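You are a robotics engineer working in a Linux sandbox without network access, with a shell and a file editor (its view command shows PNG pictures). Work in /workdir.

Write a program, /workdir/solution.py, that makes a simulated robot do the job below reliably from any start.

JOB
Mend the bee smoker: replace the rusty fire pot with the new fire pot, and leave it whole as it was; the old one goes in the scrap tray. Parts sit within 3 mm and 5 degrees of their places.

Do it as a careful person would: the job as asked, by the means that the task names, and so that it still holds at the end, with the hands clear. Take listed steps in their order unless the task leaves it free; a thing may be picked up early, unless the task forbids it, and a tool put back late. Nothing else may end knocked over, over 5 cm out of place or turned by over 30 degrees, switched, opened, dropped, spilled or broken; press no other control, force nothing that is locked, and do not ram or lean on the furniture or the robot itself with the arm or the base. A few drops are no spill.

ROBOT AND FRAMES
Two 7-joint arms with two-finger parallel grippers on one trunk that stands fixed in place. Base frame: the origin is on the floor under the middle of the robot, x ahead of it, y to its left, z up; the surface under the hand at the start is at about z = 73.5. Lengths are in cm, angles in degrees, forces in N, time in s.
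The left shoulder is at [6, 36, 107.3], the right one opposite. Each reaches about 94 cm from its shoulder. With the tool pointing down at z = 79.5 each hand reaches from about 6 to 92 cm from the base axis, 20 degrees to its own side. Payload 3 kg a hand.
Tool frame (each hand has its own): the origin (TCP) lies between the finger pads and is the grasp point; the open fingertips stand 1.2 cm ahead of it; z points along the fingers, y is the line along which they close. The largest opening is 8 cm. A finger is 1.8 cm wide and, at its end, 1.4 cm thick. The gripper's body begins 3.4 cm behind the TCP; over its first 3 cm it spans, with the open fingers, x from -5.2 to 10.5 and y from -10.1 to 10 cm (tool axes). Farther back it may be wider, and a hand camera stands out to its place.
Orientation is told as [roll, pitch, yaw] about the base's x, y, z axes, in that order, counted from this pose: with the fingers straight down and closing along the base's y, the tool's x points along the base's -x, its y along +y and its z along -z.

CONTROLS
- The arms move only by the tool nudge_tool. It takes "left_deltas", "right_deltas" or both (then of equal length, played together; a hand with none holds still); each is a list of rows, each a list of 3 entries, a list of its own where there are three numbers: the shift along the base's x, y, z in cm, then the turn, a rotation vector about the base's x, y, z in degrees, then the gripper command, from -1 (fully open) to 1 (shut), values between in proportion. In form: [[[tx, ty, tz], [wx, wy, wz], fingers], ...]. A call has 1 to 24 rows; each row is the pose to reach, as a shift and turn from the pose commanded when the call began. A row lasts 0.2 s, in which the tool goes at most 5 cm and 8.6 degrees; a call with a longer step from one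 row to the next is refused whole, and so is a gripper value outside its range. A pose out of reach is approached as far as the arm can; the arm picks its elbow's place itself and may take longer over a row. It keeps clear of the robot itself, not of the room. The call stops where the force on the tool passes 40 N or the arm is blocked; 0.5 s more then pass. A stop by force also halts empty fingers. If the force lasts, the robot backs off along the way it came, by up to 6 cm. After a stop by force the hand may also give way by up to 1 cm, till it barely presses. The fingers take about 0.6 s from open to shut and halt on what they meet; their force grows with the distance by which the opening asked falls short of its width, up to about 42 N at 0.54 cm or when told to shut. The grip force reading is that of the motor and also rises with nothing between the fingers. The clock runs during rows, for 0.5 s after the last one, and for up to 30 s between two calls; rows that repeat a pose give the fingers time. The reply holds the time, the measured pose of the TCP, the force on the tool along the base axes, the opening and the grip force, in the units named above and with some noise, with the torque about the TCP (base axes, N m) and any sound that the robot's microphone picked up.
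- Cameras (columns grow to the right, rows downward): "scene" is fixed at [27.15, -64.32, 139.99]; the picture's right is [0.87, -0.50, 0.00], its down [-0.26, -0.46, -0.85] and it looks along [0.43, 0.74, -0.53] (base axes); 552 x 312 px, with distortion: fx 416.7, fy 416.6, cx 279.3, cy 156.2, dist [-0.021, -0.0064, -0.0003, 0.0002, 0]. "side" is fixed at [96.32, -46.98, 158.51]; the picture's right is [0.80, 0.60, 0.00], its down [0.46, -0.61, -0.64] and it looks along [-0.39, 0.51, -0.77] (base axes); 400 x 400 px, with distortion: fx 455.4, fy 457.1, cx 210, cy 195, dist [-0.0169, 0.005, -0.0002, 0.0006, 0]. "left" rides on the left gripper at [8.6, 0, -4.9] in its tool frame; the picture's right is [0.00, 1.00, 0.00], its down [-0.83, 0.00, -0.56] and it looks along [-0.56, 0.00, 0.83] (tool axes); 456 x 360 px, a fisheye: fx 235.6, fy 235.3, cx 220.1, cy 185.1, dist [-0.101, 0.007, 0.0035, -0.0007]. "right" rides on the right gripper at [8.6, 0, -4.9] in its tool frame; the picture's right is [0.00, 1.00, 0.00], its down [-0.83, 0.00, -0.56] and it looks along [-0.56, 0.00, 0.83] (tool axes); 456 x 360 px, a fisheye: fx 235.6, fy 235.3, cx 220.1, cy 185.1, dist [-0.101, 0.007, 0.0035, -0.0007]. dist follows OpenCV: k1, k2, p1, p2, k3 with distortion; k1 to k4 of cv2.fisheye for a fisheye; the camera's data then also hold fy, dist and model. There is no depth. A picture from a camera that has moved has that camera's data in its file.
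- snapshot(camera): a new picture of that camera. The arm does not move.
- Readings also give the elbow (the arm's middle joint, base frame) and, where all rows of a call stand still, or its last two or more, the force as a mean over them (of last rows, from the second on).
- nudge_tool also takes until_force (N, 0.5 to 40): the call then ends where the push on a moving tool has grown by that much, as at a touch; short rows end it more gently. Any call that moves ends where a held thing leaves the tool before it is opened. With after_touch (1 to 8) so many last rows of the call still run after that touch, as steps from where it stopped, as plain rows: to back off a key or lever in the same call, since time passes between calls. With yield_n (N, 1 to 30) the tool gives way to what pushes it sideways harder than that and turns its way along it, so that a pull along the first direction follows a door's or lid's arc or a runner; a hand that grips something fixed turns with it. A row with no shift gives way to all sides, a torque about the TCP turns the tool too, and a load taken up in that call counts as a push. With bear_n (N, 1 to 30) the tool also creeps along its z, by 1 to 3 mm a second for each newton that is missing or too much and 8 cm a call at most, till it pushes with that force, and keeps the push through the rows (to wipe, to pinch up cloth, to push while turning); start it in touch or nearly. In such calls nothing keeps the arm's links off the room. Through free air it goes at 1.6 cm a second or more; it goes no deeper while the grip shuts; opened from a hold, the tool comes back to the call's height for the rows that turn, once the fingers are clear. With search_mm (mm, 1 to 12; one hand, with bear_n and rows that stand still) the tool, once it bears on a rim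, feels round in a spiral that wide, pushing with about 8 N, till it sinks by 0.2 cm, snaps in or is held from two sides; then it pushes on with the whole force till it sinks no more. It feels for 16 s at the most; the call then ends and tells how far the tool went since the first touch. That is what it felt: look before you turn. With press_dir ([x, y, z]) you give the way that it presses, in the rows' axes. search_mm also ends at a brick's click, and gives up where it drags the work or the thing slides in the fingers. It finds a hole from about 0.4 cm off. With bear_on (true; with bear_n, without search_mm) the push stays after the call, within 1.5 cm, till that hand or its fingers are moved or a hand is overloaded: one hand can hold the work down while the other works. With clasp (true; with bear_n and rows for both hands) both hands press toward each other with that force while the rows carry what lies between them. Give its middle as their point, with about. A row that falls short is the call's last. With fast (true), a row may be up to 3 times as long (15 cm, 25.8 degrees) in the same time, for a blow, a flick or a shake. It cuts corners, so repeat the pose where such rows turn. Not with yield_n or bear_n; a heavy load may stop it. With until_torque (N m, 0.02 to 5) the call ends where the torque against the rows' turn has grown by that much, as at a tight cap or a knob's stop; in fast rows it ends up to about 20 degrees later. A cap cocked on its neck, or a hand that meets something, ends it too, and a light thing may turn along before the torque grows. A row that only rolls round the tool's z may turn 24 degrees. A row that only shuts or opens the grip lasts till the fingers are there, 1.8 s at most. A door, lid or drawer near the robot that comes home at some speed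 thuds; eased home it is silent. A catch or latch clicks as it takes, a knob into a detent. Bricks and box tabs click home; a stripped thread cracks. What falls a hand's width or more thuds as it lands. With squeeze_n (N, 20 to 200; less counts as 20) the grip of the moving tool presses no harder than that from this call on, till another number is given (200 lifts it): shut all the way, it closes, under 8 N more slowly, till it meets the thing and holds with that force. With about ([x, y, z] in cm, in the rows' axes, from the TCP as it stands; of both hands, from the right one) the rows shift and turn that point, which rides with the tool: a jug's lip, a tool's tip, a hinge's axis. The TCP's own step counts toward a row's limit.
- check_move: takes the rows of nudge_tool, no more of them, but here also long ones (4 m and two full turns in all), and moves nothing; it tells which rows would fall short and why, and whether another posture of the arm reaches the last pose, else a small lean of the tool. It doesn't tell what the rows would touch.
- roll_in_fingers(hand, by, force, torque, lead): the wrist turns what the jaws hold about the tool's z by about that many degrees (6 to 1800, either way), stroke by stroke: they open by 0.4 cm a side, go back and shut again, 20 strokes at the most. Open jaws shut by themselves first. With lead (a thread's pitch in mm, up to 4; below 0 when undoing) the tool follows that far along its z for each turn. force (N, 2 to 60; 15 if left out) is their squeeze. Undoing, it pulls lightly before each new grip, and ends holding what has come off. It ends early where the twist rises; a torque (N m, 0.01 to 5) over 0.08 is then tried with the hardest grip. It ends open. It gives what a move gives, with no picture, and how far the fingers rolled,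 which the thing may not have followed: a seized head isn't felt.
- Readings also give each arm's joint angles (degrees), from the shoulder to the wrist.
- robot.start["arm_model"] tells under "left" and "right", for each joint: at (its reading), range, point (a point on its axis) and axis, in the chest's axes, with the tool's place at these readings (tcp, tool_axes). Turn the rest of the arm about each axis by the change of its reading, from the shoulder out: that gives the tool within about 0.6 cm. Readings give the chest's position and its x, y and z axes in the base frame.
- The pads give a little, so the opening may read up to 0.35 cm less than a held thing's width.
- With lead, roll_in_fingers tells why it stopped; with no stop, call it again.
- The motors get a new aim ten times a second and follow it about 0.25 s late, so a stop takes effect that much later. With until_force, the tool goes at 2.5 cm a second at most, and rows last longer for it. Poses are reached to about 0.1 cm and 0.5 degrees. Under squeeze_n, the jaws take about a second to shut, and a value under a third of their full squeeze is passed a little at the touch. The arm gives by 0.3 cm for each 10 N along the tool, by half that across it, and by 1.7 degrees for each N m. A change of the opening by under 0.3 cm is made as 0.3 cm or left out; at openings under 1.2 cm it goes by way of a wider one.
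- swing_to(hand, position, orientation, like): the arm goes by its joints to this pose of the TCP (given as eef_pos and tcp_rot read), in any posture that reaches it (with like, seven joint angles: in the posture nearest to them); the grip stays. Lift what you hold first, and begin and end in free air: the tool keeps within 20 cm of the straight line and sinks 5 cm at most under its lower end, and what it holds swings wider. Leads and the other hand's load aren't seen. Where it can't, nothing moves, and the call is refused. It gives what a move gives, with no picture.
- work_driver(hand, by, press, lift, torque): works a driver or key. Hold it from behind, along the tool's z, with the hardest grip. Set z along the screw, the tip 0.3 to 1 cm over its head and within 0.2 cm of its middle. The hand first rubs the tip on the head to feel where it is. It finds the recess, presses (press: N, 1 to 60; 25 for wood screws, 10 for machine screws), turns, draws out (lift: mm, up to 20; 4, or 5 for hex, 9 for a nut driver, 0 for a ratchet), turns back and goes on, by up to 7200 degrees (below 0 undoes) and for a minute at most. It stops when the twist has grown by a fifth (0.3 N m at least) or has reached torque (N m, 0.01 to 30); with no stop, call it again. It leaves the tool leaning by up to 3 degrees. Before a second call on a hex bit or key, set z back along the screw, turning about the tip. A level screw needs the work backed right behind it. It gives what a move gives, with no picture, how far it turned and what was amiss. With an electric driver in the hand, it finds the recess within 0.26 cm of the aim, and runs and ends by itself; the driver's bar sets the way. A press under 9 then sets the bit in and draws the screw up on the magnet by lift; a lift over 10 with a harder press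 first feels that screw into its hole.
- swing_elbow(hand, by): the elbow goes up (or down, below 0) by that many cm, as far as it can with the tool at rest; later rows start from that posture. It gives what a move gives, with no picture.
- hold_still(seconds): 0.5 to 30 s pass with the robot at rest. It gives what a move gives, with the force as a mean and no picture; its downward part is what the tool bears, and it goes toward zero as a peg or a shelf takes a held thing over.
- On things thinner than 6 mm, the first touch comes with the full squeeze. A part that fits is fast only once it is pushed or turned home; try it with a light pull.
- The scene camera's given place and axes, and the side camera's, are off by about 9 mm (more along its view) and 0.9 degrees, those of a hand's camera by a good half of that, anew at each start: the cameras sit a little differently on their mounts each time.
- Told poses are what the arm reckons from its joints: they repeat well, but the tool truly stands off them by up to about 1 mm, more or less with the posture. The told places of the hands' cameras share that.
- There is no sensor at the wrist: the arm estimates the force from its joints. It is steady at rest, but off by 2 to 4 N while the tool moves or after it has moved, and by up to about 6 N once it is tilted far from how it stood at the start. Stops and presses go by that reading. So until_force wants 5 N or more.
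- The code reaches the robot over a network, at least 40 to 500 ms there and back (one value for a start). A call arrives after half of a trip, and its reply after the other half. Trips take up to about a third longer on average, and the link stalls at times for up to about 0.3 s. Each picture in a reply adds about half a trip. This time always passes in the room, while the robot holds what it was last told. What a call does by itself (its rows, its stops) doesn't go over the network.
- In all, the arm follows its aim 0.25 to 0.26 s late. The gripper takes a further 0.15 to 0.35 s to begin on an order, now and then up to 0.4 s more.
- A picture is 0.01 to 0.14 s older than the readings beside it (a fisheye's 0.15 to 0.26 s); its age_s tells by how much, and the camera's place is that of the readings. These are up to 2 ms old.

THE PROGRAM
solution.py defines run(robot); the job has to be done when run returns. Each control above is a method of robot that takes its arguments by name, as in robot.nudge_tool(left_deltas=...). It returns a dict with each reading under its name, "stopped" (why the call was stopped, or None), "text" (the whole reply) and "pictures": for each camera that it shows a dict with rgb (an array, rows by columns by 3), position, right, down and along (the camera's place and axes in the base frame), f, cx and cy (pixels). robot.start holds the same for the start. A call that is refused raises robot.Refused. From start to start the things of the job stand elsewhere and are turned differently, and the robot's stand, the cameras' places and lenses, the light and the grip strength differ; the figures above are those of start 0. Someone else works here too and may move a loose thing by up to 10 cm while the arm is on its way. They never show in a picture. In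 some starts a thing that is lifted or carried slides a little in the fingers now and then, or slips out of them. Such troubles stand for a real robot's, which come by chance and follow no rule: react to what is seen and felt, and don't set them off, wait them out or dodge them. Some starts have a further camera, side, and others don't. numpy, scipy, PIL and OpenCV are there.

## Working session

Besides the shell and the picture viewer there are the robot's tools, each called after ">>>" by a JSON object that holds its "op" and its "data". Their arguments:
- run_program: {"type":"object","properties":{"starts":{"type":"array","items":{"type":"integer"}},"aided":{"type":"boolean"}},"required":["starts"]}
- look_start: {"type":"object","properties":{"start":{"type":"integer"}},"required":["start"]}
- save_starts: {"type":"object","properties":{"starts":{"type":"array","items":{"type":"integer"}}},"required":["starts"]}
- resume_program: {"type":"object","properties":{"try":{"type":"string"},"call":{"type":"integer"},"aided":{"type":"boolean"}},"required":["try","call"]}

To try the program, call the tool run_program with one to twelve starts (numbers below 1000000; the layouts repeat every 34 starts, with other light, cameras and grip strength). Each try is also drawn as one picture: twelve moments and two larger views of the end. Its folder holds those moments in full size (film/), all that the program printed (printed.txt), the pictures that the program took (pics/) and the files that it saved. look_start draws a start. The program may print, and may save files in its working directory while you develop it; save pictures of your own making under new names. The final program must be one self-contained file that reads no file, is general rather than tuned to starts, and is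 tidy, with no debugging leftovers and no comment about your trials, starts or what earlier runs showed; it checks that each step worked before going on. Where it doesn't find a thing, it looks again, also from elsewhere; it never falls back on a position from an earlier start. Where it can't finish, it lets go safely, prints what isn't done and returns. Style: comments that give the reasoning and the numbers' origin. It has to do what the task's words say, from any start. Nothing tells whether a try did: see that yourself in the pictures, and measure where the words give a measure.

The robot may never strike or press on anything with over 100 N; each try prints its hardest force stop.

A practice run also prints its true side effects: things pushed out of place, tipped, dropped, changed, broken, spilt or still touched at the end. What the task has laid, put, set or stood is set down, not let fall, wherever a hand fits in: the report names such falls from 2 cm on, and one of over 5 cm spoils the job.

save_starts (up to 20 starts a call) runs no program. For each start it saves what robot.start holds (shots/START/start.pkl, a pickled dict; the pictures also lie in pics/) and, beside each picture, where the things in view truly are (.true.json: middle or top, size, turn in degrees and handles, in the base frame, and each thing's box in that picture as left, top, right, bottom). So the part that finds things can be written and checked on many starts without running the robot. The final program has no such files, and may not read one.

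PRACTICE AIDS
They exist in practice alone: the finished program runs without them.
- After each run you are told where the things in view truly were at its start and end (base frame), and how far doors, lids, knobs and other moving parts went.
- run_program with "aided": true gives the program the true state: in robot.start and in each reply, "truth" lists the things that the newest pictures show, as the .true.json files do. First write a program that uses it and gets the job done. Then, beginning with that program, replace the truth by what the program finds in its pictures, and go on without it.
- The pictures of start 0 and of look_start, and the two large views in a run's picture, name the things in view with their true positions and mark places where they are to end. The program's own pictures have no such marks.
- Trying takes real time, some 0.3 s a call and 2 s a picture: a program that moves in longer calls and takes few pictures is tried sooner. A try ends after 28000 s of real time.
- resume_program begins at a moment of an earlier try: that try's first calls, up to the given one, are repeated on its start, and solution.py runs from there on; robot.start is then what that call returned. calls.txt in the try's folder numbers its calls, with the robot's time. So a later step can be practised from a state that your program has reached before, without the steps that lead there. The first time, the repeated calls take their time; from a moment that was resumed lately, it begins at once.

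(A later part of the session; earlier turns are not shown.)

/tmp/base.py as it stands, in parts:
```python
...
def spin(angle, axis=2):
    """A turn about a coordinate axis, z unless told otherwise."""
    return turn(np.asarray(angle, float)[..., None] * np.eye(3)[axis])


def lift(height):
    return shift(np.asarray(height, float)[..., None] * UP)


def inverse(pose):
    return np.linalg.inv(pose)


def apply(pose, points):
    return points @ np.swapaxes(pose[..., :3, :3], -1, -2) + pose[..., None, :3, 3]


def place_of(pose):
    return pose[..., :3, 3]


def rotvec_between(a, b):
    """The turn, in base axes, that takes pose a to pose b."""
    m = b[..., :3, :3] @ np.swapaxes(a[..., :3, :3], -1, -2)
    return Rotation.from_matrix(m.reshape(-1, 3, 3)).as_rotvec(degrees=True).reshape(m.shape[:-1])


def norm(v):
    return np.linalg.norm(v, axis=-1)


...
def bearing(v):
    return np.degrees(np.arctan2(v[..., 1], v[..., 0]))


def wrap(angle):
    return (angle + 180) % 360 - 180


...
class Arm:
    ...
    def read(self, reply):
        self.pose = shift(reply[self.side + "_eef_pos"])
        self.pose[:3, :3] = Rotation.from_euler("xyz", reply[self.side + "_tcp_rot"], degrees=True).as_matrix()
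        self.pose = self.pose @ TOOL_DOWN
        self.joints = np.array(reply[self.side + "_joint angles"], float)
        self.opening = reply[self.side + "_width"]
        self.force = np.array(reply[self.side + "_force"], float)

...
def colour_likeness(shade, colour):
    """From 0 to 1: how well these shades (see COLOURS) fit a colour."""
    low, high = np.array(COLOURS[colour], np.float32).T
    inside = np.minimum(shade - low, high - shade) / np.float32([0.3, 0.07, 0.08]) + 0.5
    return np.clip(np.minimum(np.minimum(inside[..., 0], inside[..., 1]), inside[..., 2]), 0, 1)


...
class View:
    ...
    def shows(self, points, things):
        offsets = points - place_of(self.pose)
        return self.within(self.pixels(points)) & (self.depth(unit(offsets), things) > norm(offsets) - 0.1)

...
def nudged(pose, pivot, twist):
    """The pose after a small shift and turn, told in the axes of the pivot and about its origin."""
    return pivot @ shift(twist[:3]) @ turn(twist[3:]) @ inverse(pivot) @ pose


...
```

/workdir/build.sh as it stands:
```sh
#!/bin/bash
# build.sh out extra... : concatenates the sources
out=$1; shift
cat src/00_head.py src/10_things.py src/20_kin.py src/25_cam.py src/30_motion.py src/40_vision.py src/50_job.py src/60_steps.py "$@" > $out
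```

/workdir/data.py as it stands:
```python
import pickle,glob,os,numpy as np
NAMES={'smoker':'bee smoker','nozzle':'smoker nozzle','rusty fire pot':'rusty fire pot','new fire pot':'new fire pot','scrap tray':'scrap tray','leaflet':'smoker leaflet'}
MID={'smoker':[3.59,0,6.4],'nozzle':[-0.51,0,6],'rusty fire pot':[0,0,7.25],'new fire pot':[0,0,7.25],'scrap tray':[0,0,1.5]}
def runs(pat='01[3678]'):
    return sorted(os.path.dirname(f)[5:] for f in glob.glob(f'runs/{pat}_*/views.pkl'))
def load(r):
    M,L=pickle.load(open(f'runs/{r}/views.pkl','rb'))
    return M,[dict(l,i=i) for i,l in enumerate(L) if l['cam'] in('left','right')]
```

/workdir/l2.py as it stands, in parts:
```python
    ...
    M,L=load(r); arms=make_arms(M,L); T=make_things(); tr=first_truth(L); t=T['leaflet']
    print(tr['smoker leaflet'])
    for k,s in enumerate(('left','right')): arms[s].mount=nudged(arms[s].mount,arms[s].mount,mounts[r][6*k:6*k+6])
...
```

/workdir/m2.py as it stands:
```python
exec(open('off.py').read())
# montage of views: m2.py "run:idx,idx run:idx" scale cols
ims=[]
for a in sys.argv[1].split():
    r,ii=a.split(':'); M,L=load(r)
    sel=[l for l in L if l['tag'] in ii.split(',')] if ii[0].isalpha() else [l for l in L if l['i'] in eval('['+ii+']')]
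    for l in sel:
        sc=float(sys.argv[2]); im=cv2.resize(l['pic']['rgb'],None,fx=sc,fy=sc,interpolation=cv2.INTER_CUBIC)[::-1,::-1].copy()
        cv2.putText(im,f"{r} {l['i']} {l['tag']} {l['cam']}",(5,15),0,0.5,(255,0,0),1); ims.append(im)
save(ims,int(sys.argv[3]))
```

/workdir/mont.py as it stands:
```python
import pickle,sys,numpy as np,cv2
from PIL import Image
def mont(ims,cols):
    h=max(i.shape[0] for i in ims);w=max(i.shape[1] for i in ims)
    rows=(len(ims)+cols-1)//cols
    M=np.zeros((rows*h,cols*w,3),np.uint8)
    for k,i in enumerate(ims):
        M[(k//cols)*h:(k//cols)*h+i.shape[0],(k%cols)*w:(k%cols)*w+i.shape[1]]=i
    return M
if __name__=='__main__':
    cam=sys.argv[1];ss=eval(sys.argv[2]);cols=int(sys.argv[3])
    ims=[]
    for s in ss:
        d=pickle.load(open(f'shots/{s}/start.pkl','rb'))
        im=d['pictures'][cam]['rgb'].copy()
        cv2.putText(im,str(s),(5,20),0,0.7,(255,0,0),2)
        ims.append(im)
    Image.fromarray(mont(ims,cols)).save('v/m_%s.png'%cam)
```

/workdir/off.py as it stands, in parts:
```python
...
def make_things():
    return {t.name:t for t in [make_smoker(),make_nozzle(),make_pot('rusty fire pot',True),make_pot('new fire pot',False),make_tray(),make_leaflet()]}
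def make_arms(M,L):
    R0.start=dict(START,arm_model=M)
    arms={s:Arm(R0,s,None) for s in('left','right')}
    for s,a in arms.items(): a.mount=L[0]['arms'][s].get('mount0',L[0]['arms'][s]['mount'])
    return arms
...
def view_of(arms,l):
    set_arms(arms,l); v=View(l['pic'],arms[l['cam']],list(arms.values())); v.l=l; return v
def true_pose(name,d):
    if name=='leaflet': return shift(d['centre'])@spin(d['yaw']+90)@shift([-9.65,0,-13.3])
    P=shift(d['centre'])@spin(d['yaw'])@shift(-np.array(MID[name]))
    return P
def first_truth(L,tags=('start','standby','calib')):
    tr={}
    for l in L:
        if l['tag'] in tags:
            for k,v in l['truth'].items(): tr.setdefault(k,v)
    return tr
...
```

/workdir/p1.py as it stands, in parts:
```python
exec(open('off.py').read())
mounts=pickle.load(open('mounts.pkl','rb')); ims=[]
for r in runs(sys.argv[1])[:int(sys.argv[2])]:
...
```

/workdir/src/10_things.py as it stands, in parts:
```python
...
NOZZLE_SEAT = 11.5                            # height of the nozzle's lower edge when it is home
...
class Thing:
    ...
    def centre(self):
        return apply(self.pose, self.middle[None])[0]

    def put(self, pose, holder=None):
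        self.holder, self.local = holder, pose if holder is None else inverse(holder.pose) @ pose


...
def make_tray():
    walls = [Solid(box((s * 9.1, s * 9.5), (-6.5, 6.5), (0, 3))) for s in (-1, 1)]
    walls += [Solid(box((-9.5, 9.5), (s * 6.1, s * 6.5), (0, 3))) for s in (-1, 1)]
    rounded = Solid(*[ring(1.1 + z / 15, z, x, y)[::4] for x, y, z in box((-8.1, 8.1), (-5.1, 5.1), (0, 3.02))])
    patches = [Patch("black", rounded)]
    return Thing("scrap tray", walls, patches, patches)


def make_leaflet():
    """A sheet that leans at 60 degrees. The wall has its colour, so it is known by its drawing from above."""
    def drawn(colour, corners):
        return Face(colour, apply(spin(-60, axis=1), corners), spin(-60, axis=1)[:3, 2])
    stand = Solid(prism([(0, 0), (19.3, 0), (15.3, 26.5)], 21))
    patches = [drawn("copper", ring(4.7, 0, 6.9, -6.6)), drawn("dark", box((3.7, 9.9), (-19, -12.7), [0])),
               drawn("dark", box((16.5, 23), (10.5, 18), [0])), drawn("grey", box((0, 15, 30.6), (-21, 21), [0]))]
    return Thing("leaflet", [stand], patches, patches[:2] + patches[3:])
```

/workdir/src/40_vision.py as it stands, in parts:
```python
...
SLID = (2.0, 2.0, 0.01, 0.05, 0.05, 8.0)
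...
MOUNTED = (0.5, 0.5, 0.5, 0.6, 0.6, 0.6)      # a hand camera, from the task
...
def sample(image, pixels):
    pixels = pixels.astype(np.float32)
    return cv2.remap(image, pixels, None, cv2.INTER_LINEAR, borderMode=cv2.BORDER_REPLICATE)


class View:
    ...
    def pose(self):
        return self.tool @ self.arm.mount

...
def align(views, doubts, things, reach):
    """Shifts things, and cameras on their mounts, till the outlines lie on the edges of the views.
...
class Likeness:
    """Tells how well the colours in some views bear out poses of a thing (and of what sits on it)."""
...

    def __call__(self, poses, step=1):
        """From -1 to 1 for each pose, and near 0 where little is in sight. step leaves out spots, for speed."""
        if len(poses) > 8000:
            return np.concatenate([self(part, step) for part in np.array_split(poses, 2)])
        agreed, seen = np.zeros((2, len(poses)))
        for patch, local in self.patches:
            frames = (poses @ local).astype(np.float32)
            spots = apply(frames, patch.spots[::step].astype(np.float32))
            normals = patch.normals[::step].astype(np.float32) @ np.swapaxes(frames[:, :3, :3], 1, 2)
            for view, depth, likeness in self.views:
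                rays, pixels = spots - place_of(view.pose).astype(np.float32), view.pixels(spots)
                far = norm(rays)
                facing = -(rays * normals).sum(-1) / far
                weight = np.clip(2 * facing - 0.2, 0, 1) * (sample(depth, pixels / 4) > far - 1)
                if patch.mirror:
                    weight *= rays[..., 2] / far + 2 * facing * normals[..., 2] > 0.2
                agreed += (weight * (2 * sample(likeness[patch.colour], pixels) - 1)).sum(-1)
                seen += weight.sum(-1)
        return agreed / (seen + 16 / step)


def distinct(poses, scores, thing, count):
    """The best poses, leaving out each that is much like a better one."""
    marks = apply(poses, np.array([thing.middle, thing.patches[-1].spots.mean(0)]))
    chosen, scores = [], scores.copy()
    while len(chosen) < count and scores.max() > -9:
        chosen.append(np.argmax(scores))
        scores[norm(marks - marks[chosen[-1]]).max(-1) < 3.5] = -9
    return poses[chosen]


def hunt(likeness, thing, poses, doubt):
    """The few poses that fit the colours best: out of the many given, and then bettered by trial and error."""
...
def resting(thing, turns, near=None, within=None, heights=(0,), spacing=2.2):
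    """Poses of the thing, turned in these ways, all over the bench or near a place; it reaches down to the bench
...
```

```bash
cd /workdir && python3 - <<'E'
s=open('src/40_vision.py').read()
a=s.index('    def __call__(self, poses, step=1):'); b=s.index('def distinct')
s=s[:a]+'''    def __call__(self, poses, step=1):
        """From -1 to 1 for each pose; a view that has little of it in sight counts as 0. step leaves out spots."""
        if len(poses) > 8000:
            return np.concatenate([self(part, step) for part in np.array_split(poses, 2)])
        agreed, seen = np.zeros((2, len(self.views), len(poses)))
        for patch, local in self.patches:
            frames = (poses @ local).astype(np.float32)
            spots = apply(frames, patch.spots[::step].astype(np.float32))
            normals = patch.normals[::step].astype(np.float32) @ np.swapaxes(frames[:, :3, :3], 1, 2)
            for k, (view, depth, likeness) in enumerate(self.views):
                rays, pixels = spots - place_of(view.pose).astype(np.float32), view.pixels(spots)
                far = norm(rays)
                facing = -(rays * normals).sum(-1) / far
                weight = np.clip(2 * facing - 0.2, 0, 1) * (sample(depth, pixels / 4) > far - 1)
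                if patch.mirror:
                    weight *= rays[..., 2] / far + 2 * facing * normals[..., 2] > 0.2
                agreed[k] += (weight * (2 * sample(likeness[patch.colour], pixels) - 1)).sum(-1)
                seen[k] += weight.sum(-1)
        return (agreed / (seen + 4 / step)).mean(0)


'''+s[b:]
open('src/40_vision.py','w').write(s)
E
cat > h1.py <<'E'
exec(open('off.py').read())
mounts=pickle.load(open('mounts.pkl','rb'))
for r in runs(sys.argv[1]):
    M,L=load(r); arms=make_arms(M,L); T=make_things(); tr=first_truth(L)
    V=[view_of(arms,l) for l in L if l['tag'] in('start','standby')]
    T['smoker'].put(np.eye(4)); T['nozzle'].put(lift(NOZZLE_SEAT),T['smoker']); known=[T['nozzle']]
    out=r
    for n,yaws in(('smoker',range(0,360,30)),('leaflet',range(-40,41,10)),('scrap tray',range(0,180,20)),('new fire pot',[0])):
        t=T[n]; t0=time.time(); lk=Likeness(V,t,known+[t]); c=hunt(lk,t,resting(t,spin(list(yaws)),spacing=1.2 if 'pot' in n else 2.2),SLID); sc=lk(c)
        t.put(c[0]); known.append(t)
        out+=f' | {n[:6]} {sc[:2]}'
        if NAMES[n] in tr:
            P=true_pose(n,tr[NAMES[n]]); e=norm(place_of(c)-place_of(P)); out+=f' e={e[0]:.1f}'+('' if e[0]<2.5 else f' BAD {e} {t.centre[:2].round()}')
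            if n=='smoker': out+=f' {wrap(bearing(c[0,:3,0])-bearing(P[:3,0])):.0f}deg'
        else: out+=f' {t.centre[:2].round()}'
        if n=='smoker':
            V=[view_of(arms,l) for l in L if l['tag'] in('start','standby','calib')]
            ta=align(V,{t:SLID,**{a:MOUNTED for a in arms.values()}},known,1.5)[t]
            e=[np.r_[place_of(d),rotvec_between(np.eye(4),d)]-mounts[r][6*k:6*k+6] for k,s in enumerate(('left','right')) for d in [inverse(L[0]['arms'][s]['mount'])@arms[s].mount]]
            out+=f' ->{norm(place_of(t.pose)-place_of(P)):.2f} {wrap(bearing(t.pose[:3,0])-bearing(P[:3,0])):.1f} {ta[1]/ta[0]:.2f} m{np.abs(e)[:,:3].max():.2f}/{np.abs(e)[:,3:].max():.2f}'
    print(out,flush=True)
E
export OMP_NUM_THREADS=1 OPENBLAS_NUM_THREADS=1; (python3 h1.py '01[367]' > /tmp/a.txt 2>&1 &) ; sleep 2; time python3 h1.py 018 > /tmp/b.txt 2>&1; sleep 30; cat /tmp/a.txt /tmp/b.txt
```

```text
013_start0 | smoker [0.47 0.28] e=0.8 -3deg ->0.11 0.2 0.81 m0.10/0.08 | leafle [0.32 0.04] e=0.3 | scrap  [0.76 0.6 ] e=1.4 | new fi [0.52 0.33] e=0.2
013_start9 | smoker [0.48 0.04] e=0.3 -4deg ->0.10 0.0 0.77 m0.14/0.17 | leafle [0.22 0.04] e=0.2 | scrap  [0.65 0.14] e=0.5 | new fi [0.59 0.29] e=0.1
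016_start19 | smoker [0.57 0.21] e=1.2 -9deg ->0.07 -0.2 0.78 m0.25/0.43 | leafle [0.18 0.05] e=0.0 | scrap  [0.82 0.14] e=1.2 | new fi [0.59 0.32] e=0.1
016_start2 | smoker [0.5  0.32] e=1.4 1deg ->0.06 -0.2 0.75 m0.15/0.20 | leafle [0.02 0.02] e=75.1 BAD [75.13 76.94 79.77 68.57] [ 36. -40.] | scrap  [0.81 0.59] e=0.5 | new fi [0.49 0.16] e=0.1
016_start21 | smoker [0.49 0.2 ] e=0.2 5deg ->0.17 0.5 0.80 m0.08/0.23 | leafle [0.2  0.05] e=0.2 | scrap  [0.79 0.6 ] e=0.9 | new fi [0.63 0.24] e=0.2
016_start31 | smoker [0.45 0.18] e=0.5 4deg ->0.21 0.3 0.76 m0.07/0.28 | leafle [0.36 0.07] [110.  -4.] | scrap  [0.77 0.13] e=0.2 | new fi [0.23 0.22] e=31.8 BAD [31.82  0.34 45.88 18.48] [ 72. -12.]
016_start32 | smoker [0.62 0.24] e=0.6 -3deg ->0.15 -0.0 0.82 m0.09/0.20 | leafle [0.34 0.05] e=0.4 | scrap  [0.81 0.16] e=1.0 | new fi [0.6  0.31] e=0.1
016_start33 | smoker [0.46 0.04] e=0.5 0deg ->0.04 0.1 0.82 m0.20/0.37 | leafle [0.23 0.05] e=0.1 | scrap  [0.78 0.15] e=1.1 | new fi [0.51 0.29] e=0.2
017_start1 | smoker [0.49 0.22] e=0.4 8deg ->0.07 0.1 0.81 m0.13/0.17 | leafle [0.25 0.05] [114.  -5.] | scrap  [0.77 0.14] e=0.8 | new fi [0.62 0.28] e=0.1
017_start19 | smoker [0.57 0.2 ] e=1.2 -8deg ->0.10 -0.6 0.79 m0.25/0.47 | leafle [0.18 0.05] e=0.2 | scrap  [0.81 0.11] e=1.1 | new fi [0.57 0.27] e=0.1
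017_start21 | smoker [0.45 0.2 ] e=0.2 5deg ->0.14 0.5 0.81 m0.14/0.21 | leafle [0.21 0.04] e=0.1 | scrap  [0.8 0.6] e=0.6 | new fi [0.58 0.22] e=0.2
017_start3 | smoker [0.4  0.15] e=0.5 -3deg ->0.10 -0.0 0.79 m0.10/0.26 | leafle [0.32 0.05] e=0.3 | scrap  [0.79 0.61] e=1.2 | new fi [0.56 0.25] e=0.1
017_start4 | smoker [0.47 0.  ] e=0.6 -2deg ->0.10 -0.1 0.81 m0.14/0.17 | leafle [0.34 0.04] e=0.3 | scrap  [0.52 0.35] e=1.2 | new fi [0.41 0.28] e=0.1
017_start5 | smoker [0.4  0.06] e=0.6 -0deg ->0.07 -0.3 0.74 m0.09/0.21 | leafle [0.31 0.05] e=0.3 | scrap  [0.84 0.53] e=0.9 | new fi [0.35 0.24] e=0.2
018_start10 | smoker [0.55 0.16] e=0.3 -2deg ->0.08 0.6 0.79 m0.12/0.23 | leafle [0.16 0.05] [110.   0.] | scrap  [0.84] e=1.0 | new fi [0.61 0.29] e=0.2
018_start11 | smoker [0.54 0.12] e=0.8 -6deg ->0.05 0.6 0.84 m0.12/0.16 | leafle [0.31 0.04] e=0.2 | scrap  [0.71 0.46] e=1.4 | new fi [0.59 0.19] e=0.1
018_start12 | smoker [0.5 0.1] e=0.7 -1deg ->0.12 0.1 0.81 m0.11/0.20 | leafle [0.04 0.04] e=85.5 BAD [85.46 86.2  98.76 88.95] [ 42. -44.] | scrap  [0.85] e=0.6 | new fi [0.53 0.32] e=0.1
018_start13 | smoker [0.47 0.13] e=1.1 0deg ->0.04 0.2 0.80 m0.10/0.17 | leafle [0.34 0.03] e=0.1 | scrap  [0.77 0.13] e=0.8 | new fi [0.48 0.28] e=0.2
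018_start14 | smoker [0.41 0.07] e=0.4 -1deg ->0.11 -0.2 0.79 m0.24/0.36 | leafle [0.15 0.04] e=0.3 | scrap  [0.82 0.71] e=1.7 | new fi [0.57 0.12] e=0.2
018_start15 | smoker [0.44 0.11] e=0.6 -0deg ->0.07 0.1 0.79 m0.09/0.13 | leafle [0.32 0.05] [108.  -5.] | scrap  [0.82 0.13] e=0.4 | new fi [0.52 0.31] e=0.1
018_start16 | smoker [0.38 0.1 ] e=0.1 6deg ->0.05 0.1 0.80 m0.08/0.14 | leafle [0.04 0.03] e=68.3 BAD [68.26 70.09 66.82 67.88] [ 42. -42.] | scrap  [0.7  0.48] e=0.3 | new fi [0.6  0.21] e=0.1
018_start17 | smoker [0.41 0.07] e=0.2 1deg ->0.10 -0.4 0.80 m0.13/0.26 | leafle [0.25 0.04] e=0.2 | scrap  [0.78 0.1 ] e=0.8 | new fi [0.46 0.29] e=0.1
018_start18 | smoker [0.48 0.11] e=0.2 -0deg ->0.14 0.2 0.80 m0.17/0.23 | leafle [0.28 0.04] e=0.2 | scrap  [0.77 0.58] e=1.1 | new fi [0.57 0.33] e=0.1
018_start20 | smoker [0.48 0.08] e=0.5 -5deg ->0.03 -0.2 0.79 m0.10/0.23 | leafle [0.32 0.04] e=0.2 | scrap  [0.7  0.51] e=0.5 | new fi [0.47 0.29] e=0.2
018_start6 | smoker [0.56 0.12] e=0.4 -2deg ->0.13 0.1 0.81 m0.17/0.38 | leafle [0.19 0.05] [107.   4.] | scrap  [0.73 0.21] e=0.7 | new fi [0.43 0.3 ] e=0.2
018_start8 | smoker [0.61 0.28] e=0.3 -6deg ->0.13 -0.2 0.78 m0.07/0.21 | leafle [0.41 0.07] e=0.2 | scrap  [0.83 0.09] e=0.7 | new fi [0.59 0.23] e=0.2
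real	1m13.996s
user	1m10.335s
sys	0m2.306s
```

```bash
cd /workdir && cat > l3.py <<'E'
exec(open('off.py').read())
mounts=pickle.load(open('mounts.pkl','rb')); ims=[]
for r in ['016_start2','018_start12','018_start16','018_start14','016_start19']:
    M,L=load(r); arms=make_arms(M,L); T=make_things(); tr=first_truth(L); t=T['leaflet']
    for k,s in enumerate(('left','right')): arms[s].mount=nudged(arms[s].mount,arms[s].mount,mounts[r][6*k:6*k+6])
    t.put(true_pose('leaflet',tr['smoker leaflet']))
    V=[view_of(arms,l) for l in L if l['tag'] in('calib','standby','start')]
    lk=Likeness(V,t,[t]); print(r,lk(t.pose[None]),tr['smoker leaflet']['centre'],tr['smoker leaflet']['yaw'])
    for p in t.patches:
        S=np.concatenate([sample(v.shade,v.pixels(apply(t.pose,p.spots))[None])[0][v.shows(apply(t.pose,p.spots),[])] for v in V])
        print('  ',p.colour,len(S),np.percentile(S,[20,50,80],axis=0).T.round(2).tolist(),colour_likeness(S,p.colour).mean())
E
export OMP_NUM_THREADS=1 OPENBLAS_NUM_THREADS=1; python3 l3.py; python3 m2.py "016_start31:start,standby,calib" 0.9 4
```

```text
016_start2 [0.14] [95.4, 1.3, 86.8] -97.0
   copper 160 [[-0.69, -0.57, -0.49], [0.18, 0.25, 0.31], [-0.02, 0.0, 0.09]] 0.21691045
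   dark 80 [[-1.25, -0.89, -0.66], [0.07, 0.1, 0.12], [0.07, 0.2, 0.27]] 0.9178562
   dark 62 [[-0.9, -0.55, -0.35], [-0.17, -0.1, 0.0], [0.23, 0.27, 0.3]] 0.64824647
   grey 109 [[0.05, 0.35, 0.38], [-0.16, -0.15, -0.14], [0.27, 0.28, 0.29]] 0.8233647
018_start12 [0.09] [96.5, 14.6, 86.8] -102.0
   copper 160 [[-0.68, -0.53, -0.45], [0.21, 0.26, 0.31], [-0.02, 0.0, 0.08]] 0.17850228
   dark 80 [[-1.11, -0.79, -0.51], [0.06, 0.09, 0.11], [0.07, 0.16, 0.29]] 0.8734972
   dark 56 [[-0.96, -0.51, -0.33], [-0.16, -0.14, -0.0], [0.22, 0.27, 0.3]] 0.6384915
   grey 99 [[0.23, 0.36, 0.39], [-0.16, -0.15, -0.15], [0.29, 0.29, 0.3]] 0.86351335
018_start16 [0.12] [94.7, -2.7, 86.8] -98.0
   copper 152 [[-0.67, -0.53, -0.45], [0.19, 0.26, 0.31], [-0.02, 0.0, 0.1]] 0.18095756
   dark 78 [[-1.21, -0.9, -0.62], [0.05, 0.1, 0.12], [0.11, 0.22, 0.28]] 0.87158054
   dark 72 [[-0.85, -0.54, -0.27], [-0.16, -0.14, 0.02], [0.22, 0.28, 0.31]] 0.61152065
   grey 101 [[0.23, 0.37, 0.39], [-0.16, -0.15, -0.15], [0.29, 0.29, 0.3]] 0.8910891
018_start14 [0.15] [98.8, 0.8, 86.8] -101.0
   copper 160 [[-0.74, -0.54, -0.47], [0.19, 0.27, 0.32], [-0.03, -0.0, 0.08]] 0.23000316
   dark 80 [[-1.09, -0.92, -0.55], [0.06, 0.1, 0.12], [0.09, 0.2, 0.27]] 0.8789132
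   dark 62 [[-0.91, -0.59, -0.42], [-0.15, -0.14, 0.02], [0.21, 0.27, 0.29]] 0.7191594
   grey 106 [[0.15, 0.34, 0.36], [-0.15, -0.14, -0.13], [0.26, 0.28, 0.28]] 0.8352488
016_start19 [0.17] [104.5, -14.8, 86.8] -109.0
   copper 156 [[-0.74, -0.55, -0.51], [0.19, 0.25, 0.31], [-0.02, 0.01, 0.09]] 0.18552054
   dark 80 [[-1.12, -0.73, -0.58], [0.06, 0.09, 0.1], [0.11, 0.21, 0.27]] 0.895172
   dark 68 [[-0.99, -0.67, -0.41], [-0.16, -0.07, 0.02], [0.2, 0.26, 0.29]] 0.7710833
   grey 101 [[0.28, 0.33, 0.36], [-0.16, -0.15, -0.15], [0.29, 0.3, 0.31]] 0.8910891
```

View /workdir/v/a.png

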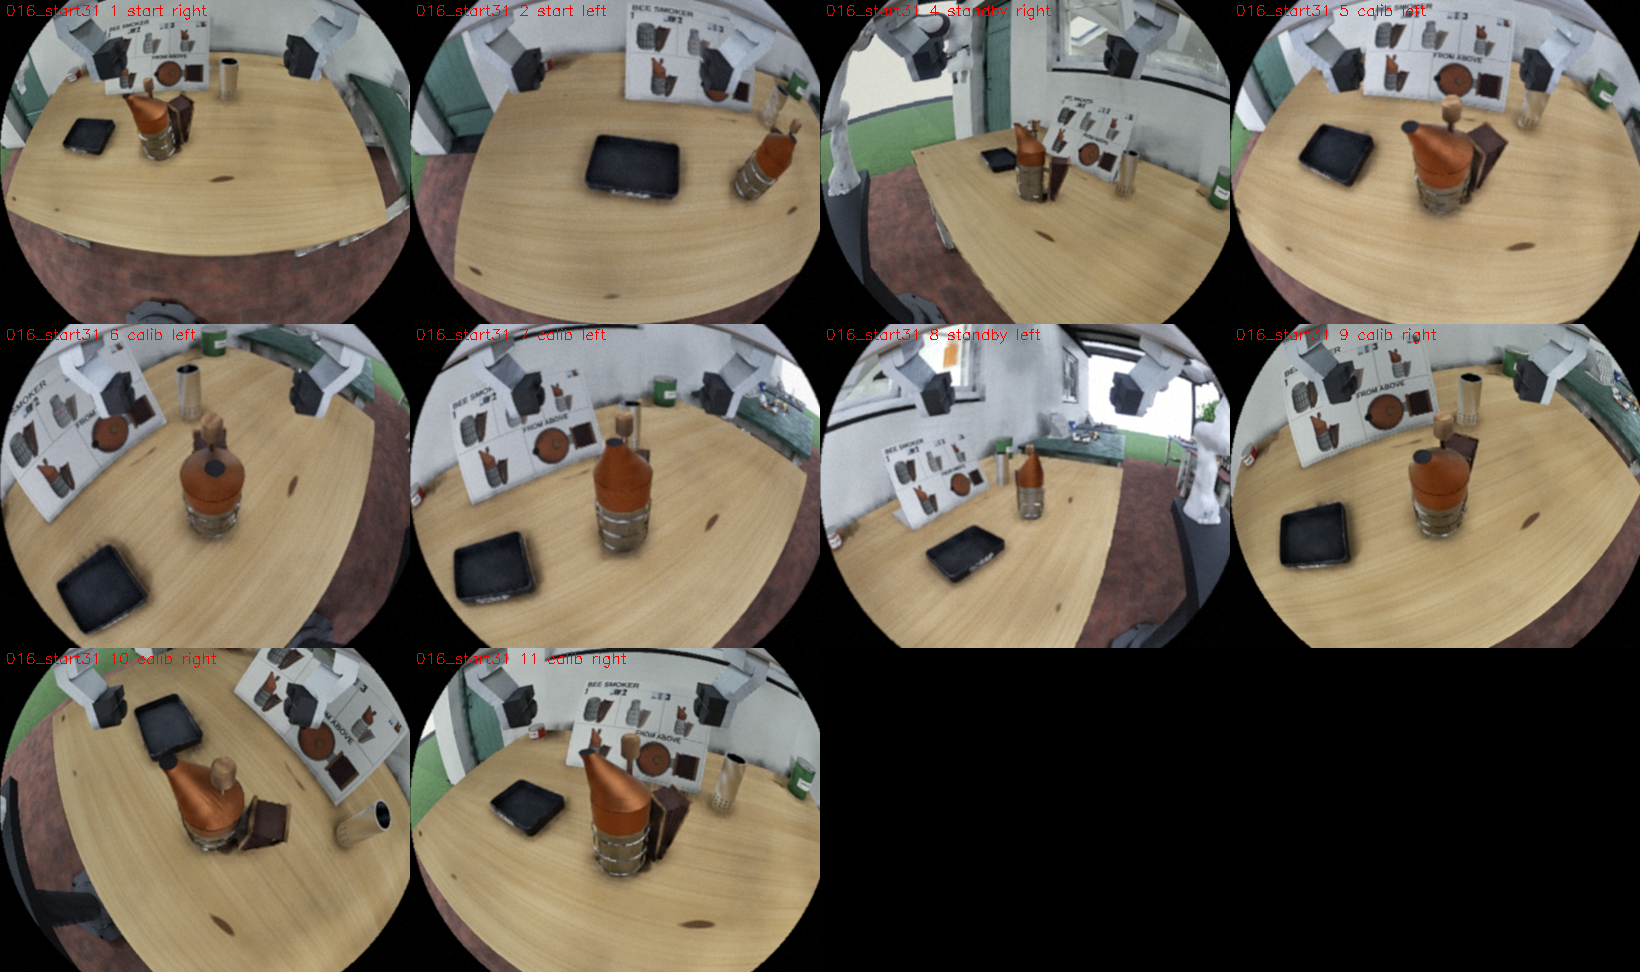

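```bash
cd /workdir && sed -i 's/patches = \[drawn("copper", ring(4.7/patches = [drawn("rust", ring(4.7/' src/10_things.py && for r in runs/016_* runs/018_*; do echo "== $r"; grep -v "^   set down\|^   pick\|pressed" $r/printed.txt | cut -c1-170; done | head -330
```

```text
== runs/016_start19
take_nozzle_off
   pull left [  0.4   0.7   5.4  30.  -12.    7.3   0.   30.   68.  315. ]
      call 30 t 55.7 None ['heard: pop']
      TRUTH rocked smoker  [0.  0.3 0. ] yaw -1.0 tilt 0 believed 0.0
scrap_old_pot
fit_new_pot
   pot in -0.03
put_nozzle_on
   push 0.65 [-1.9 -0.1 -0.6] False
      call 103 t 179.3 None ['heard: snap']
   push -0.01 [-6.1  1.6 20.5] True
== runs/016_start2
take_nozzle_off
   pull left [  0.4   0.7   5.2  30.  -12.    7.3   0.    0.   55.  225. ]
      call 31 t 62.4 None ['heard: pop']
      TRUTH rocked smoker  [-0.1  0.4  0. ] yaw 0.0 tilt 0 believed 0.0
      call 39 t 77.8 stopped in row 7 (left hand): the held thing left the tool; the commanded pose is now the measured one []
TROUBLE the nozzle slipped out of the fingers
      TRUTH trouble nozzle  [ -4.59   5.4  -21.76] yaw -108.5 tilt 112 believed 0.1
== runs/016_start21
take_nozzle_off
   pull left [  0.7   0.9   3.8 150.   40.    7.3  -1.6 -60.   40.  180. ]
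      TRUTH rocked smoker  [0.  0.5 0.4] yaw 1.0 tilt 3 believed 0.0
      TRUTH rocked nozzle held [-0.15  0.2   0.03] yaw -0.1 tilt 10 believed 11.6
      call 31 t 60.8 None ['heard: pop']
      TRUTH off smoker  [-0.5  1.3  0. ] yaw 6.0 tilt 0 believed 0.0
      TRUTH off nozzle held [-0.14  0.3   0.03] yaw 1.0 tilt 3 believed 0.2
      TRUTH off rusty fire pot  [-0.77  0.89 -0.05] yaw 0 tilt 0 believed 0.0
scrap_old_pot
fit_new_pot
   pot in -0.07
put_nozzle_on
   push 0.82 [ 1.2 -1.4  2.3] False
   push 0.28 [ 1.5 -1.1 -0.6] False
== runs/016_start31
take_nozzle_off
   pull left [  0.5   0.5   4.5 330.  -25.    7.3   0.  -30.   68.    0. ]
      call 30 t 55.9 None ['heard: pop']
      TRUTH rocked smoker  [-0.2  0.4  0.1] yaw 1.0 tilt 2 believed 0.0
      TRUTH off rusty fire pot  [-0.29  0.41 -0.05] yaw 0 tilt 0 believed 0.0
      TRUTH over nozzle held [-0.1   0.09  0.09] yaw 0.9 tilt 2 believed 0.4
      TRUTH left nozzle  [-0.07  0.22 -0.08] yaw 0.0 tilt 0 believed 0.3
scrap_old_pot
fit_new_pot
      call 79 t 143.1 stopped in row 9 (right hand): the held thing left the tool; the commanded pose is now the measured one ['heard: thud']
TROUBLE the new fire pot slipped out of the fingers
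      TRUTH trouble new fire pot  [  2.05  -1.12 -21.49] yaw 0 tilt 0 believed 0.0
== runs/016_start32
take_nozzle_off
   pull left [  1.9   0.8   4.7  60.  -52.    8.3   0.   15.   68.    0. ]
      call 32 t 71.0 None ['heard: pop']
      TRUTH rocked smoker  [0.2 0.3 0.1] yaw 0.0 tilt 1 believed 0.0
      TRUTH off rusty fire pot  [ 0.16  0.3  -0.05] yaw 0 tilt 0 believed 0.0
scrap_old_pot
fit_new_pot
      call 76 t 153.6 stopped in row 5 (right hand): the held thing left the tool; the commanded pose is now the measured one []
TROUBLE the new fire pot slipped out of the fingers
      TRUTH trouble new fire pot  [ 0.32 -0.05 -2.88] yaw 0 tilt 0 believed 0.0
== runs/016_start33
take_nozzle_off
   pull left [  0.9   0.6   3.  255.   40.    7.3   1.6  30.   40.  180. ]
      call 31 t 64.2 None ['heard: pop']
      TRUTH rocked smoker  [0.3 0.2 0.1] yaw 0.0 tilt 1 believed 0.0
      TRUTH off rusty fire pot  [ 0.38  0.12 -0.05] yaw 0 tilt 0 believed 0.0
      call 39 t 81.5 stopped in row 17 (left hand): the held thing left the tool; the commanded pose is now the measured one ['heard: thud']
TROUBLE the nozzle slipped out of the fingers
      TRUTH trouble nozzle  [-1.36  0.32 -9.7 ] yaw -0.1 tilt 0 believed 0.3
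== runs/018_start10
take_nozzle_off
   pull left [  0.4   0.9   5.3 330.  -12.    7.3   0.    0.   55.  135. ]
      TRUTH rocked smoker  [-0.2  0.7  0.1] yaw 0.0 tilt 2 believed 0.0
      TRUTH rocked nozzle held [-0.17  0.17 -0.06] yaw -0.1 tilt 10 believed 11.7
      call 32 t 58.9 stopped in row 5 (right hand): the force on the tool passed its limit at 40 N (the readings are from after the stop); the commanded pose is now the m
      TRUTH off smoker  [-0.4  0.9 -0.1] yaw 0.0 tilt 0 believed 0.0
      TRUTH off nozzle held [-0.13  0.13  0.06] yaw 0.2 tilt 2 believed 0.2
      TRUTH off rusty fire pot  [-0.5   1.42 -0.05] yaw 0 tilt 0 believed 0.0
      TRUTH over nozzle held [-0.02  0.26  0.13] yaw 0.8 tilt 2 believed 0.1
      TRUTH left nozzle  [ 0.19 -0.15 -0.15] yaw -1.3 tilt 0 believed 0.4
scrap_old_pot
fit_new_pot
   pot in -0.04
put_nozzle_on
   push 0.78 [ 1.4 -1.5 -1.3] False
   push 0.35 [ 1.7 -1.1 -0.9] False
== runs/018_start11
take_nozzle_off
   pull left [  0.4   0.7   5.3 330.  -12.    7.3   0.  -30.   68.   45. ]
      call 32 t 61.6 None ['heard: pop']
      TRUTH rocked smoker  [-0.3  0.2  0.1] yaw 1.0 tilt 1 believed 0.0
      TRUTH off rusty fire pot  [-0.29  0.14 -0.05] yaw 0 tilt 0 believed 0.0
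scrap_old_pot
fit_new_pot
   pot in -0.06
put_nozzle_on
   push 0.67 [ 0.7  0.1 -1.9] False
      call 103 t 183.6 stopped in row 16 (left hand): the force on the tool changed by as much as was asked; the commanded pose now lies on the row's line, as far along a
   push 0.0 [-0.3 -0.4  0.6] True
== runs/018_start12
take_nozzle_off
   pull left [  0.4   0.7   5.4  30.  -12.    7.3   0.   30.   68.  315. ]
      call 31 t 72.1 None ['heard: pop']
      TRUTH rocked smoker  [0.  0.4 0. ] yaw 0.0 tilt 0 believed 0.0
scrap_old_pot
fit_new_pot
   pot in -0.07
put_nozzle_on
      TRUTH hover nozzle  [-8.2  2.5  0. ] yaw 3.0 tilt 0 believed 0.0
MOVED the nozzle has been moved
put_nozzle_on
   push 0.73 [-0.2  1.   0.3] False
      call 104 t 220.7 None ['heard: snap']
   push -0.03 [-2.9  2.4 21.1] True
== runs/018_start13
take_nozzle_off
   pull right [  0.4   1.5   4.3 315.   12.    7.3  -1.6 -15.   55.  180. ]
      TRUTH rocked smoker  [0.8 0.  0.2] yaw 0.0 tilt 3 believed 0.0
      TRUTH rocked nozzle held [0.16 0.02 0.06] yaw -0.1 tilt 10 believed 11.6
      call 34 t 81.8 None ['heard: pop']
      TRUTH off smoker  [1.5 0.4 0. ] yaw 1.0 tilt 0 believed 0.0
      TRUTH off nozzle held [ 0.09 -0.03  0.16] yaw -0.0 tilt 2 believed 0.2
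      TRUTH off rusty fire pot  [ 1.33  0.34 -0.05] yaw 0 tilt 0 believed 0.0
      TRUTH over nozzle held [0.07 0.1  0.04] yaw -0.1 tilt 2 believed 0.1
scrap_old_pot
fit_new_pot
   pot in -0.13
put_nozzle_on
   push 0.77 [-0.4  2.  -0.5] False
   push 0.24 [-0.4  1.7 -1.8] False
== runs/018_start14
take_nozzle_off
   pull left [  0.4   0.8   5.2 330.  -12.    7.3   0.  -45.   55.  225. ]
      TRUTH rocked smoker  [-0.1  0.4  0.1] yaw 0.0 tilt 1 believed 0.0
      call 32 t 71.9 None ['heard: pop']
      TRUTH off smoker  [-0.1  0.3 -0.1] yaw 0.0 tilt 0 believed 0.0
      TRUTH off rusty fire pot  [-0.1   0.56 -0.05] yaw 0 tilt 0 believed 0.0
      TRUTH left nozzle  [-0.06  0.24 -0.05] yaw -0.9 tilt 0 believed 0.3
scrap_old_pot
      call 53 t 110.7 stopped in row 6 (left hand): the held thing left the tool; the commanded pose is now the measured one []
TROUBLE the rusty fire pot slipped out of the fingers
      TRUTH trouble rusty fire pot  [ 0.23 -0.09 -7.38] yaw 0 tilt 0 believed 0.2
== runs/018_start15
take_nozzle_off
   pull left [  0.4   0.7   5.4 330.  -12.    7.3   0.  -30.   68.   45. ]
      call 32 t 72.7 None ['heard: pop']
      TRUTH rocked smoker  [0.1 0.5 0.1] yaw 0.0 tilt 1 believed 0.0
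      TRUTH off smoker  [-0.1  0.3 -0.1] yaw 0.0 tilt 0 believed 0.0
      TRUTH off nozzle held [-0.04  0.09  0.01] yaw 0.7 tilt 2 believed 0.4
      TRUTH off rusty fire pot  [-0.03  0.75 -0.05] yaw 0 tilt 0 believed 0.0
scrap_old_pot
fit_new_pot
   pot in -0.03
put_nozzle_on
   push 0.79 [ 0.  -2.1 -0.5] False
   push 0.37 [-1.5 -0.4  0.7] False
== runs/018_start16
take_nozzle_off
   pull left [  0.4   0.7   5.1  30.  -12.    7.3   0.   30.   68.   45. ]
      call 34 t 70.4 None ['heard: pop']
scrap_old_pot
fit_new_pot
   pot in -0.05
put_nozzle_on
   push 0.58 [-0.1  1.9 -2.3] False
   push 0.24 [ 0.   1.8 -0.7] False
== runs/018_start17
take_nozzle_off
   pull left [  0.4   0.7   5.2  30.  -12.    7.3   0.   45.   55.  135. ]
      TRUTH rocked smoker  [0.  0.4 0.1] yaw 0.0 tilt 2 believed 0.0
      call 31 t 76.6 None ['heard: pop']
      TRUTH off smoker  [ 0.4  0.6 -0.1] yaw 0.0 tilt 0 believed 0.0
      TRUTH off rusty fire pot  [ 0.32  0.8  -0.05] yaw 0 tilt 0 believed 0.0
scrap_old_pot
fit_new_pot
   pot in 0.02
put_nozzle_on
      TRUTH hover nozzle  [-7.6 -1.   0. ] yaw 10.0 tilt 0 believed 0.0
MOVED the nozzle has been moved
put_nozzle_on
   push 0.76 [0.5 1.5 0.6] False
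   push 0.4 [-0.1  0.7  0.6] False
== runs/018_start18
take_nozzle_off
   pull right [  0.6   0.7   5.3 330.  -12.    7.3   0.  -30.   68.   45. ]
      call 35 t 74.9 None ['heard: pop']
      TRUTH rocked smoker  [0.2 0.2 0. ] yaw 0.0 tilt 1 believed 0.0
scrap_old_pot
fit_new_pot
   pot in -0.04
put_nozzle_on
   push 0.72 [ 0.5 -1.1 -3.7] False
   push 0.34 [ 0.6 -2.2 -2.2] False
      TRUTH on nozzle  [-0.01 -0.25  0.05] yaw 0.1 tilt 1 believed 0.1
== runs/018_start20
take_nozzle_off
   pull left [  0.4   0.7   5.2  30.  -12.    7.3   0.    0.   55.  225. ]
      call 32 t 63.7 None ['heard: pop']
      TRUTH rocked smoker  [0.  0.5 0.1] yaw 0.0 tilt 1 believed 0.0
      TRUTH off smoker  [-0.2  0.4 -0.1] yaw 0.0 tilt 0 believed 0.0
      TRUTH off nozzle held [-0.13  0.19  0.  ] yaw -0.1 tilt 2 believed 0.3
      TRUTH off rusty fire pot  [-0.19  0.86 -0.05] yaw 0 tilt 0 believed 0.0
      TRUTH over nozzle held [0.02 0.2  0.08] yaw -0.1 tilt 2 believed 0.2
      TRUTH left nozzle  [-0.01  0.35 -0.08] yaw -0.2 tilt 0 believed 0.4
scrap_old_pot
fit_new_pot
   pot in -0.02
put_nozzle_on
   push 0.7 [ 0.  -0.5  0.3] False
      call 112 t 203.0 stopped in row 16 (left hand): the force on the tool changed by as much as was asked; the commanded pose now lies on the row's line, as far along a
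   push -0.08 [-0.5  0.7  0.5] True
== runs/018_start6
take_nozzle_off
   pull left [  0.4   0.7   5.4  30.  -12.    7.3   0.   30.   68.  315. ]
      call 31 t 72.2 None ['heard: pop']
      TRUTH rocked smoker  [-0.1  0.3  0.1] yaw 0.0 tilt 1 believed 0.0
      TRUTH off rusty fire pot  [-0.1   0.26 -0.05] yaw 0 tilt 0 believed 0.0
      call 40 t 93.0 stopped in row 13 (left hand): the held thing left the tool; the commanded pose is now the measured one ['heard: thud']
TROUBLE the nozzle slipped out of the fingers
      TRUTH trouble nozzle  [ 16.52 -16.82 -26.59] yaw -59.2 tilt 104 believed 0.1
== runs/018_start8
take_nozzle_off
   pull left [  0.5   0.5   4.5  30.  -25.    7.3   0.  -15.   68.    0. ]
      call 31 t 62.0 None ['heard: pop']
      TRUTH rocked smoker  [-0.6  1.2  0.2] yaw -1.0 tilt 4 believed 0.0
      TRUTH rocked nozzle held [-0.21  0.38  0.02] yaw -1.1 tilt 8 believed 12.0
      TRUTH off smoker  [-0.9  1.7  0. ] yaw 1.0 tilt 0 believed 0.0
      TRUTH off nozzle held [-0.19  0.36  0.15] yaw -1.1 tilt 5 believed 0.2
      TRUTH off rusty fire pot  [-0.84  1.53 -0.05] yaw 0 tilt 0 believed 0.0
      TRUTH over nozzle held [-0.07 -0.01 -0.05] yaw -0.9 tilt 2 believed 0.1
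      TRUTH left nozzle  [-0.25 -0.08 -0.14] yaw -0.9 tilt 0 believed 0.1
scrap_old_pot
fit_new_pot
      call 75 t 136.8 stopped in row 1 (left hand): the held thing left the tool; the commanded pose is now the measured one []
TROUBLE the new fire pot slipped out of the fingers
      TRUTH trouble new fire pot  [-0.01 -0.23 -2.86] yaw 0 tilt 5 believed 0.0
```

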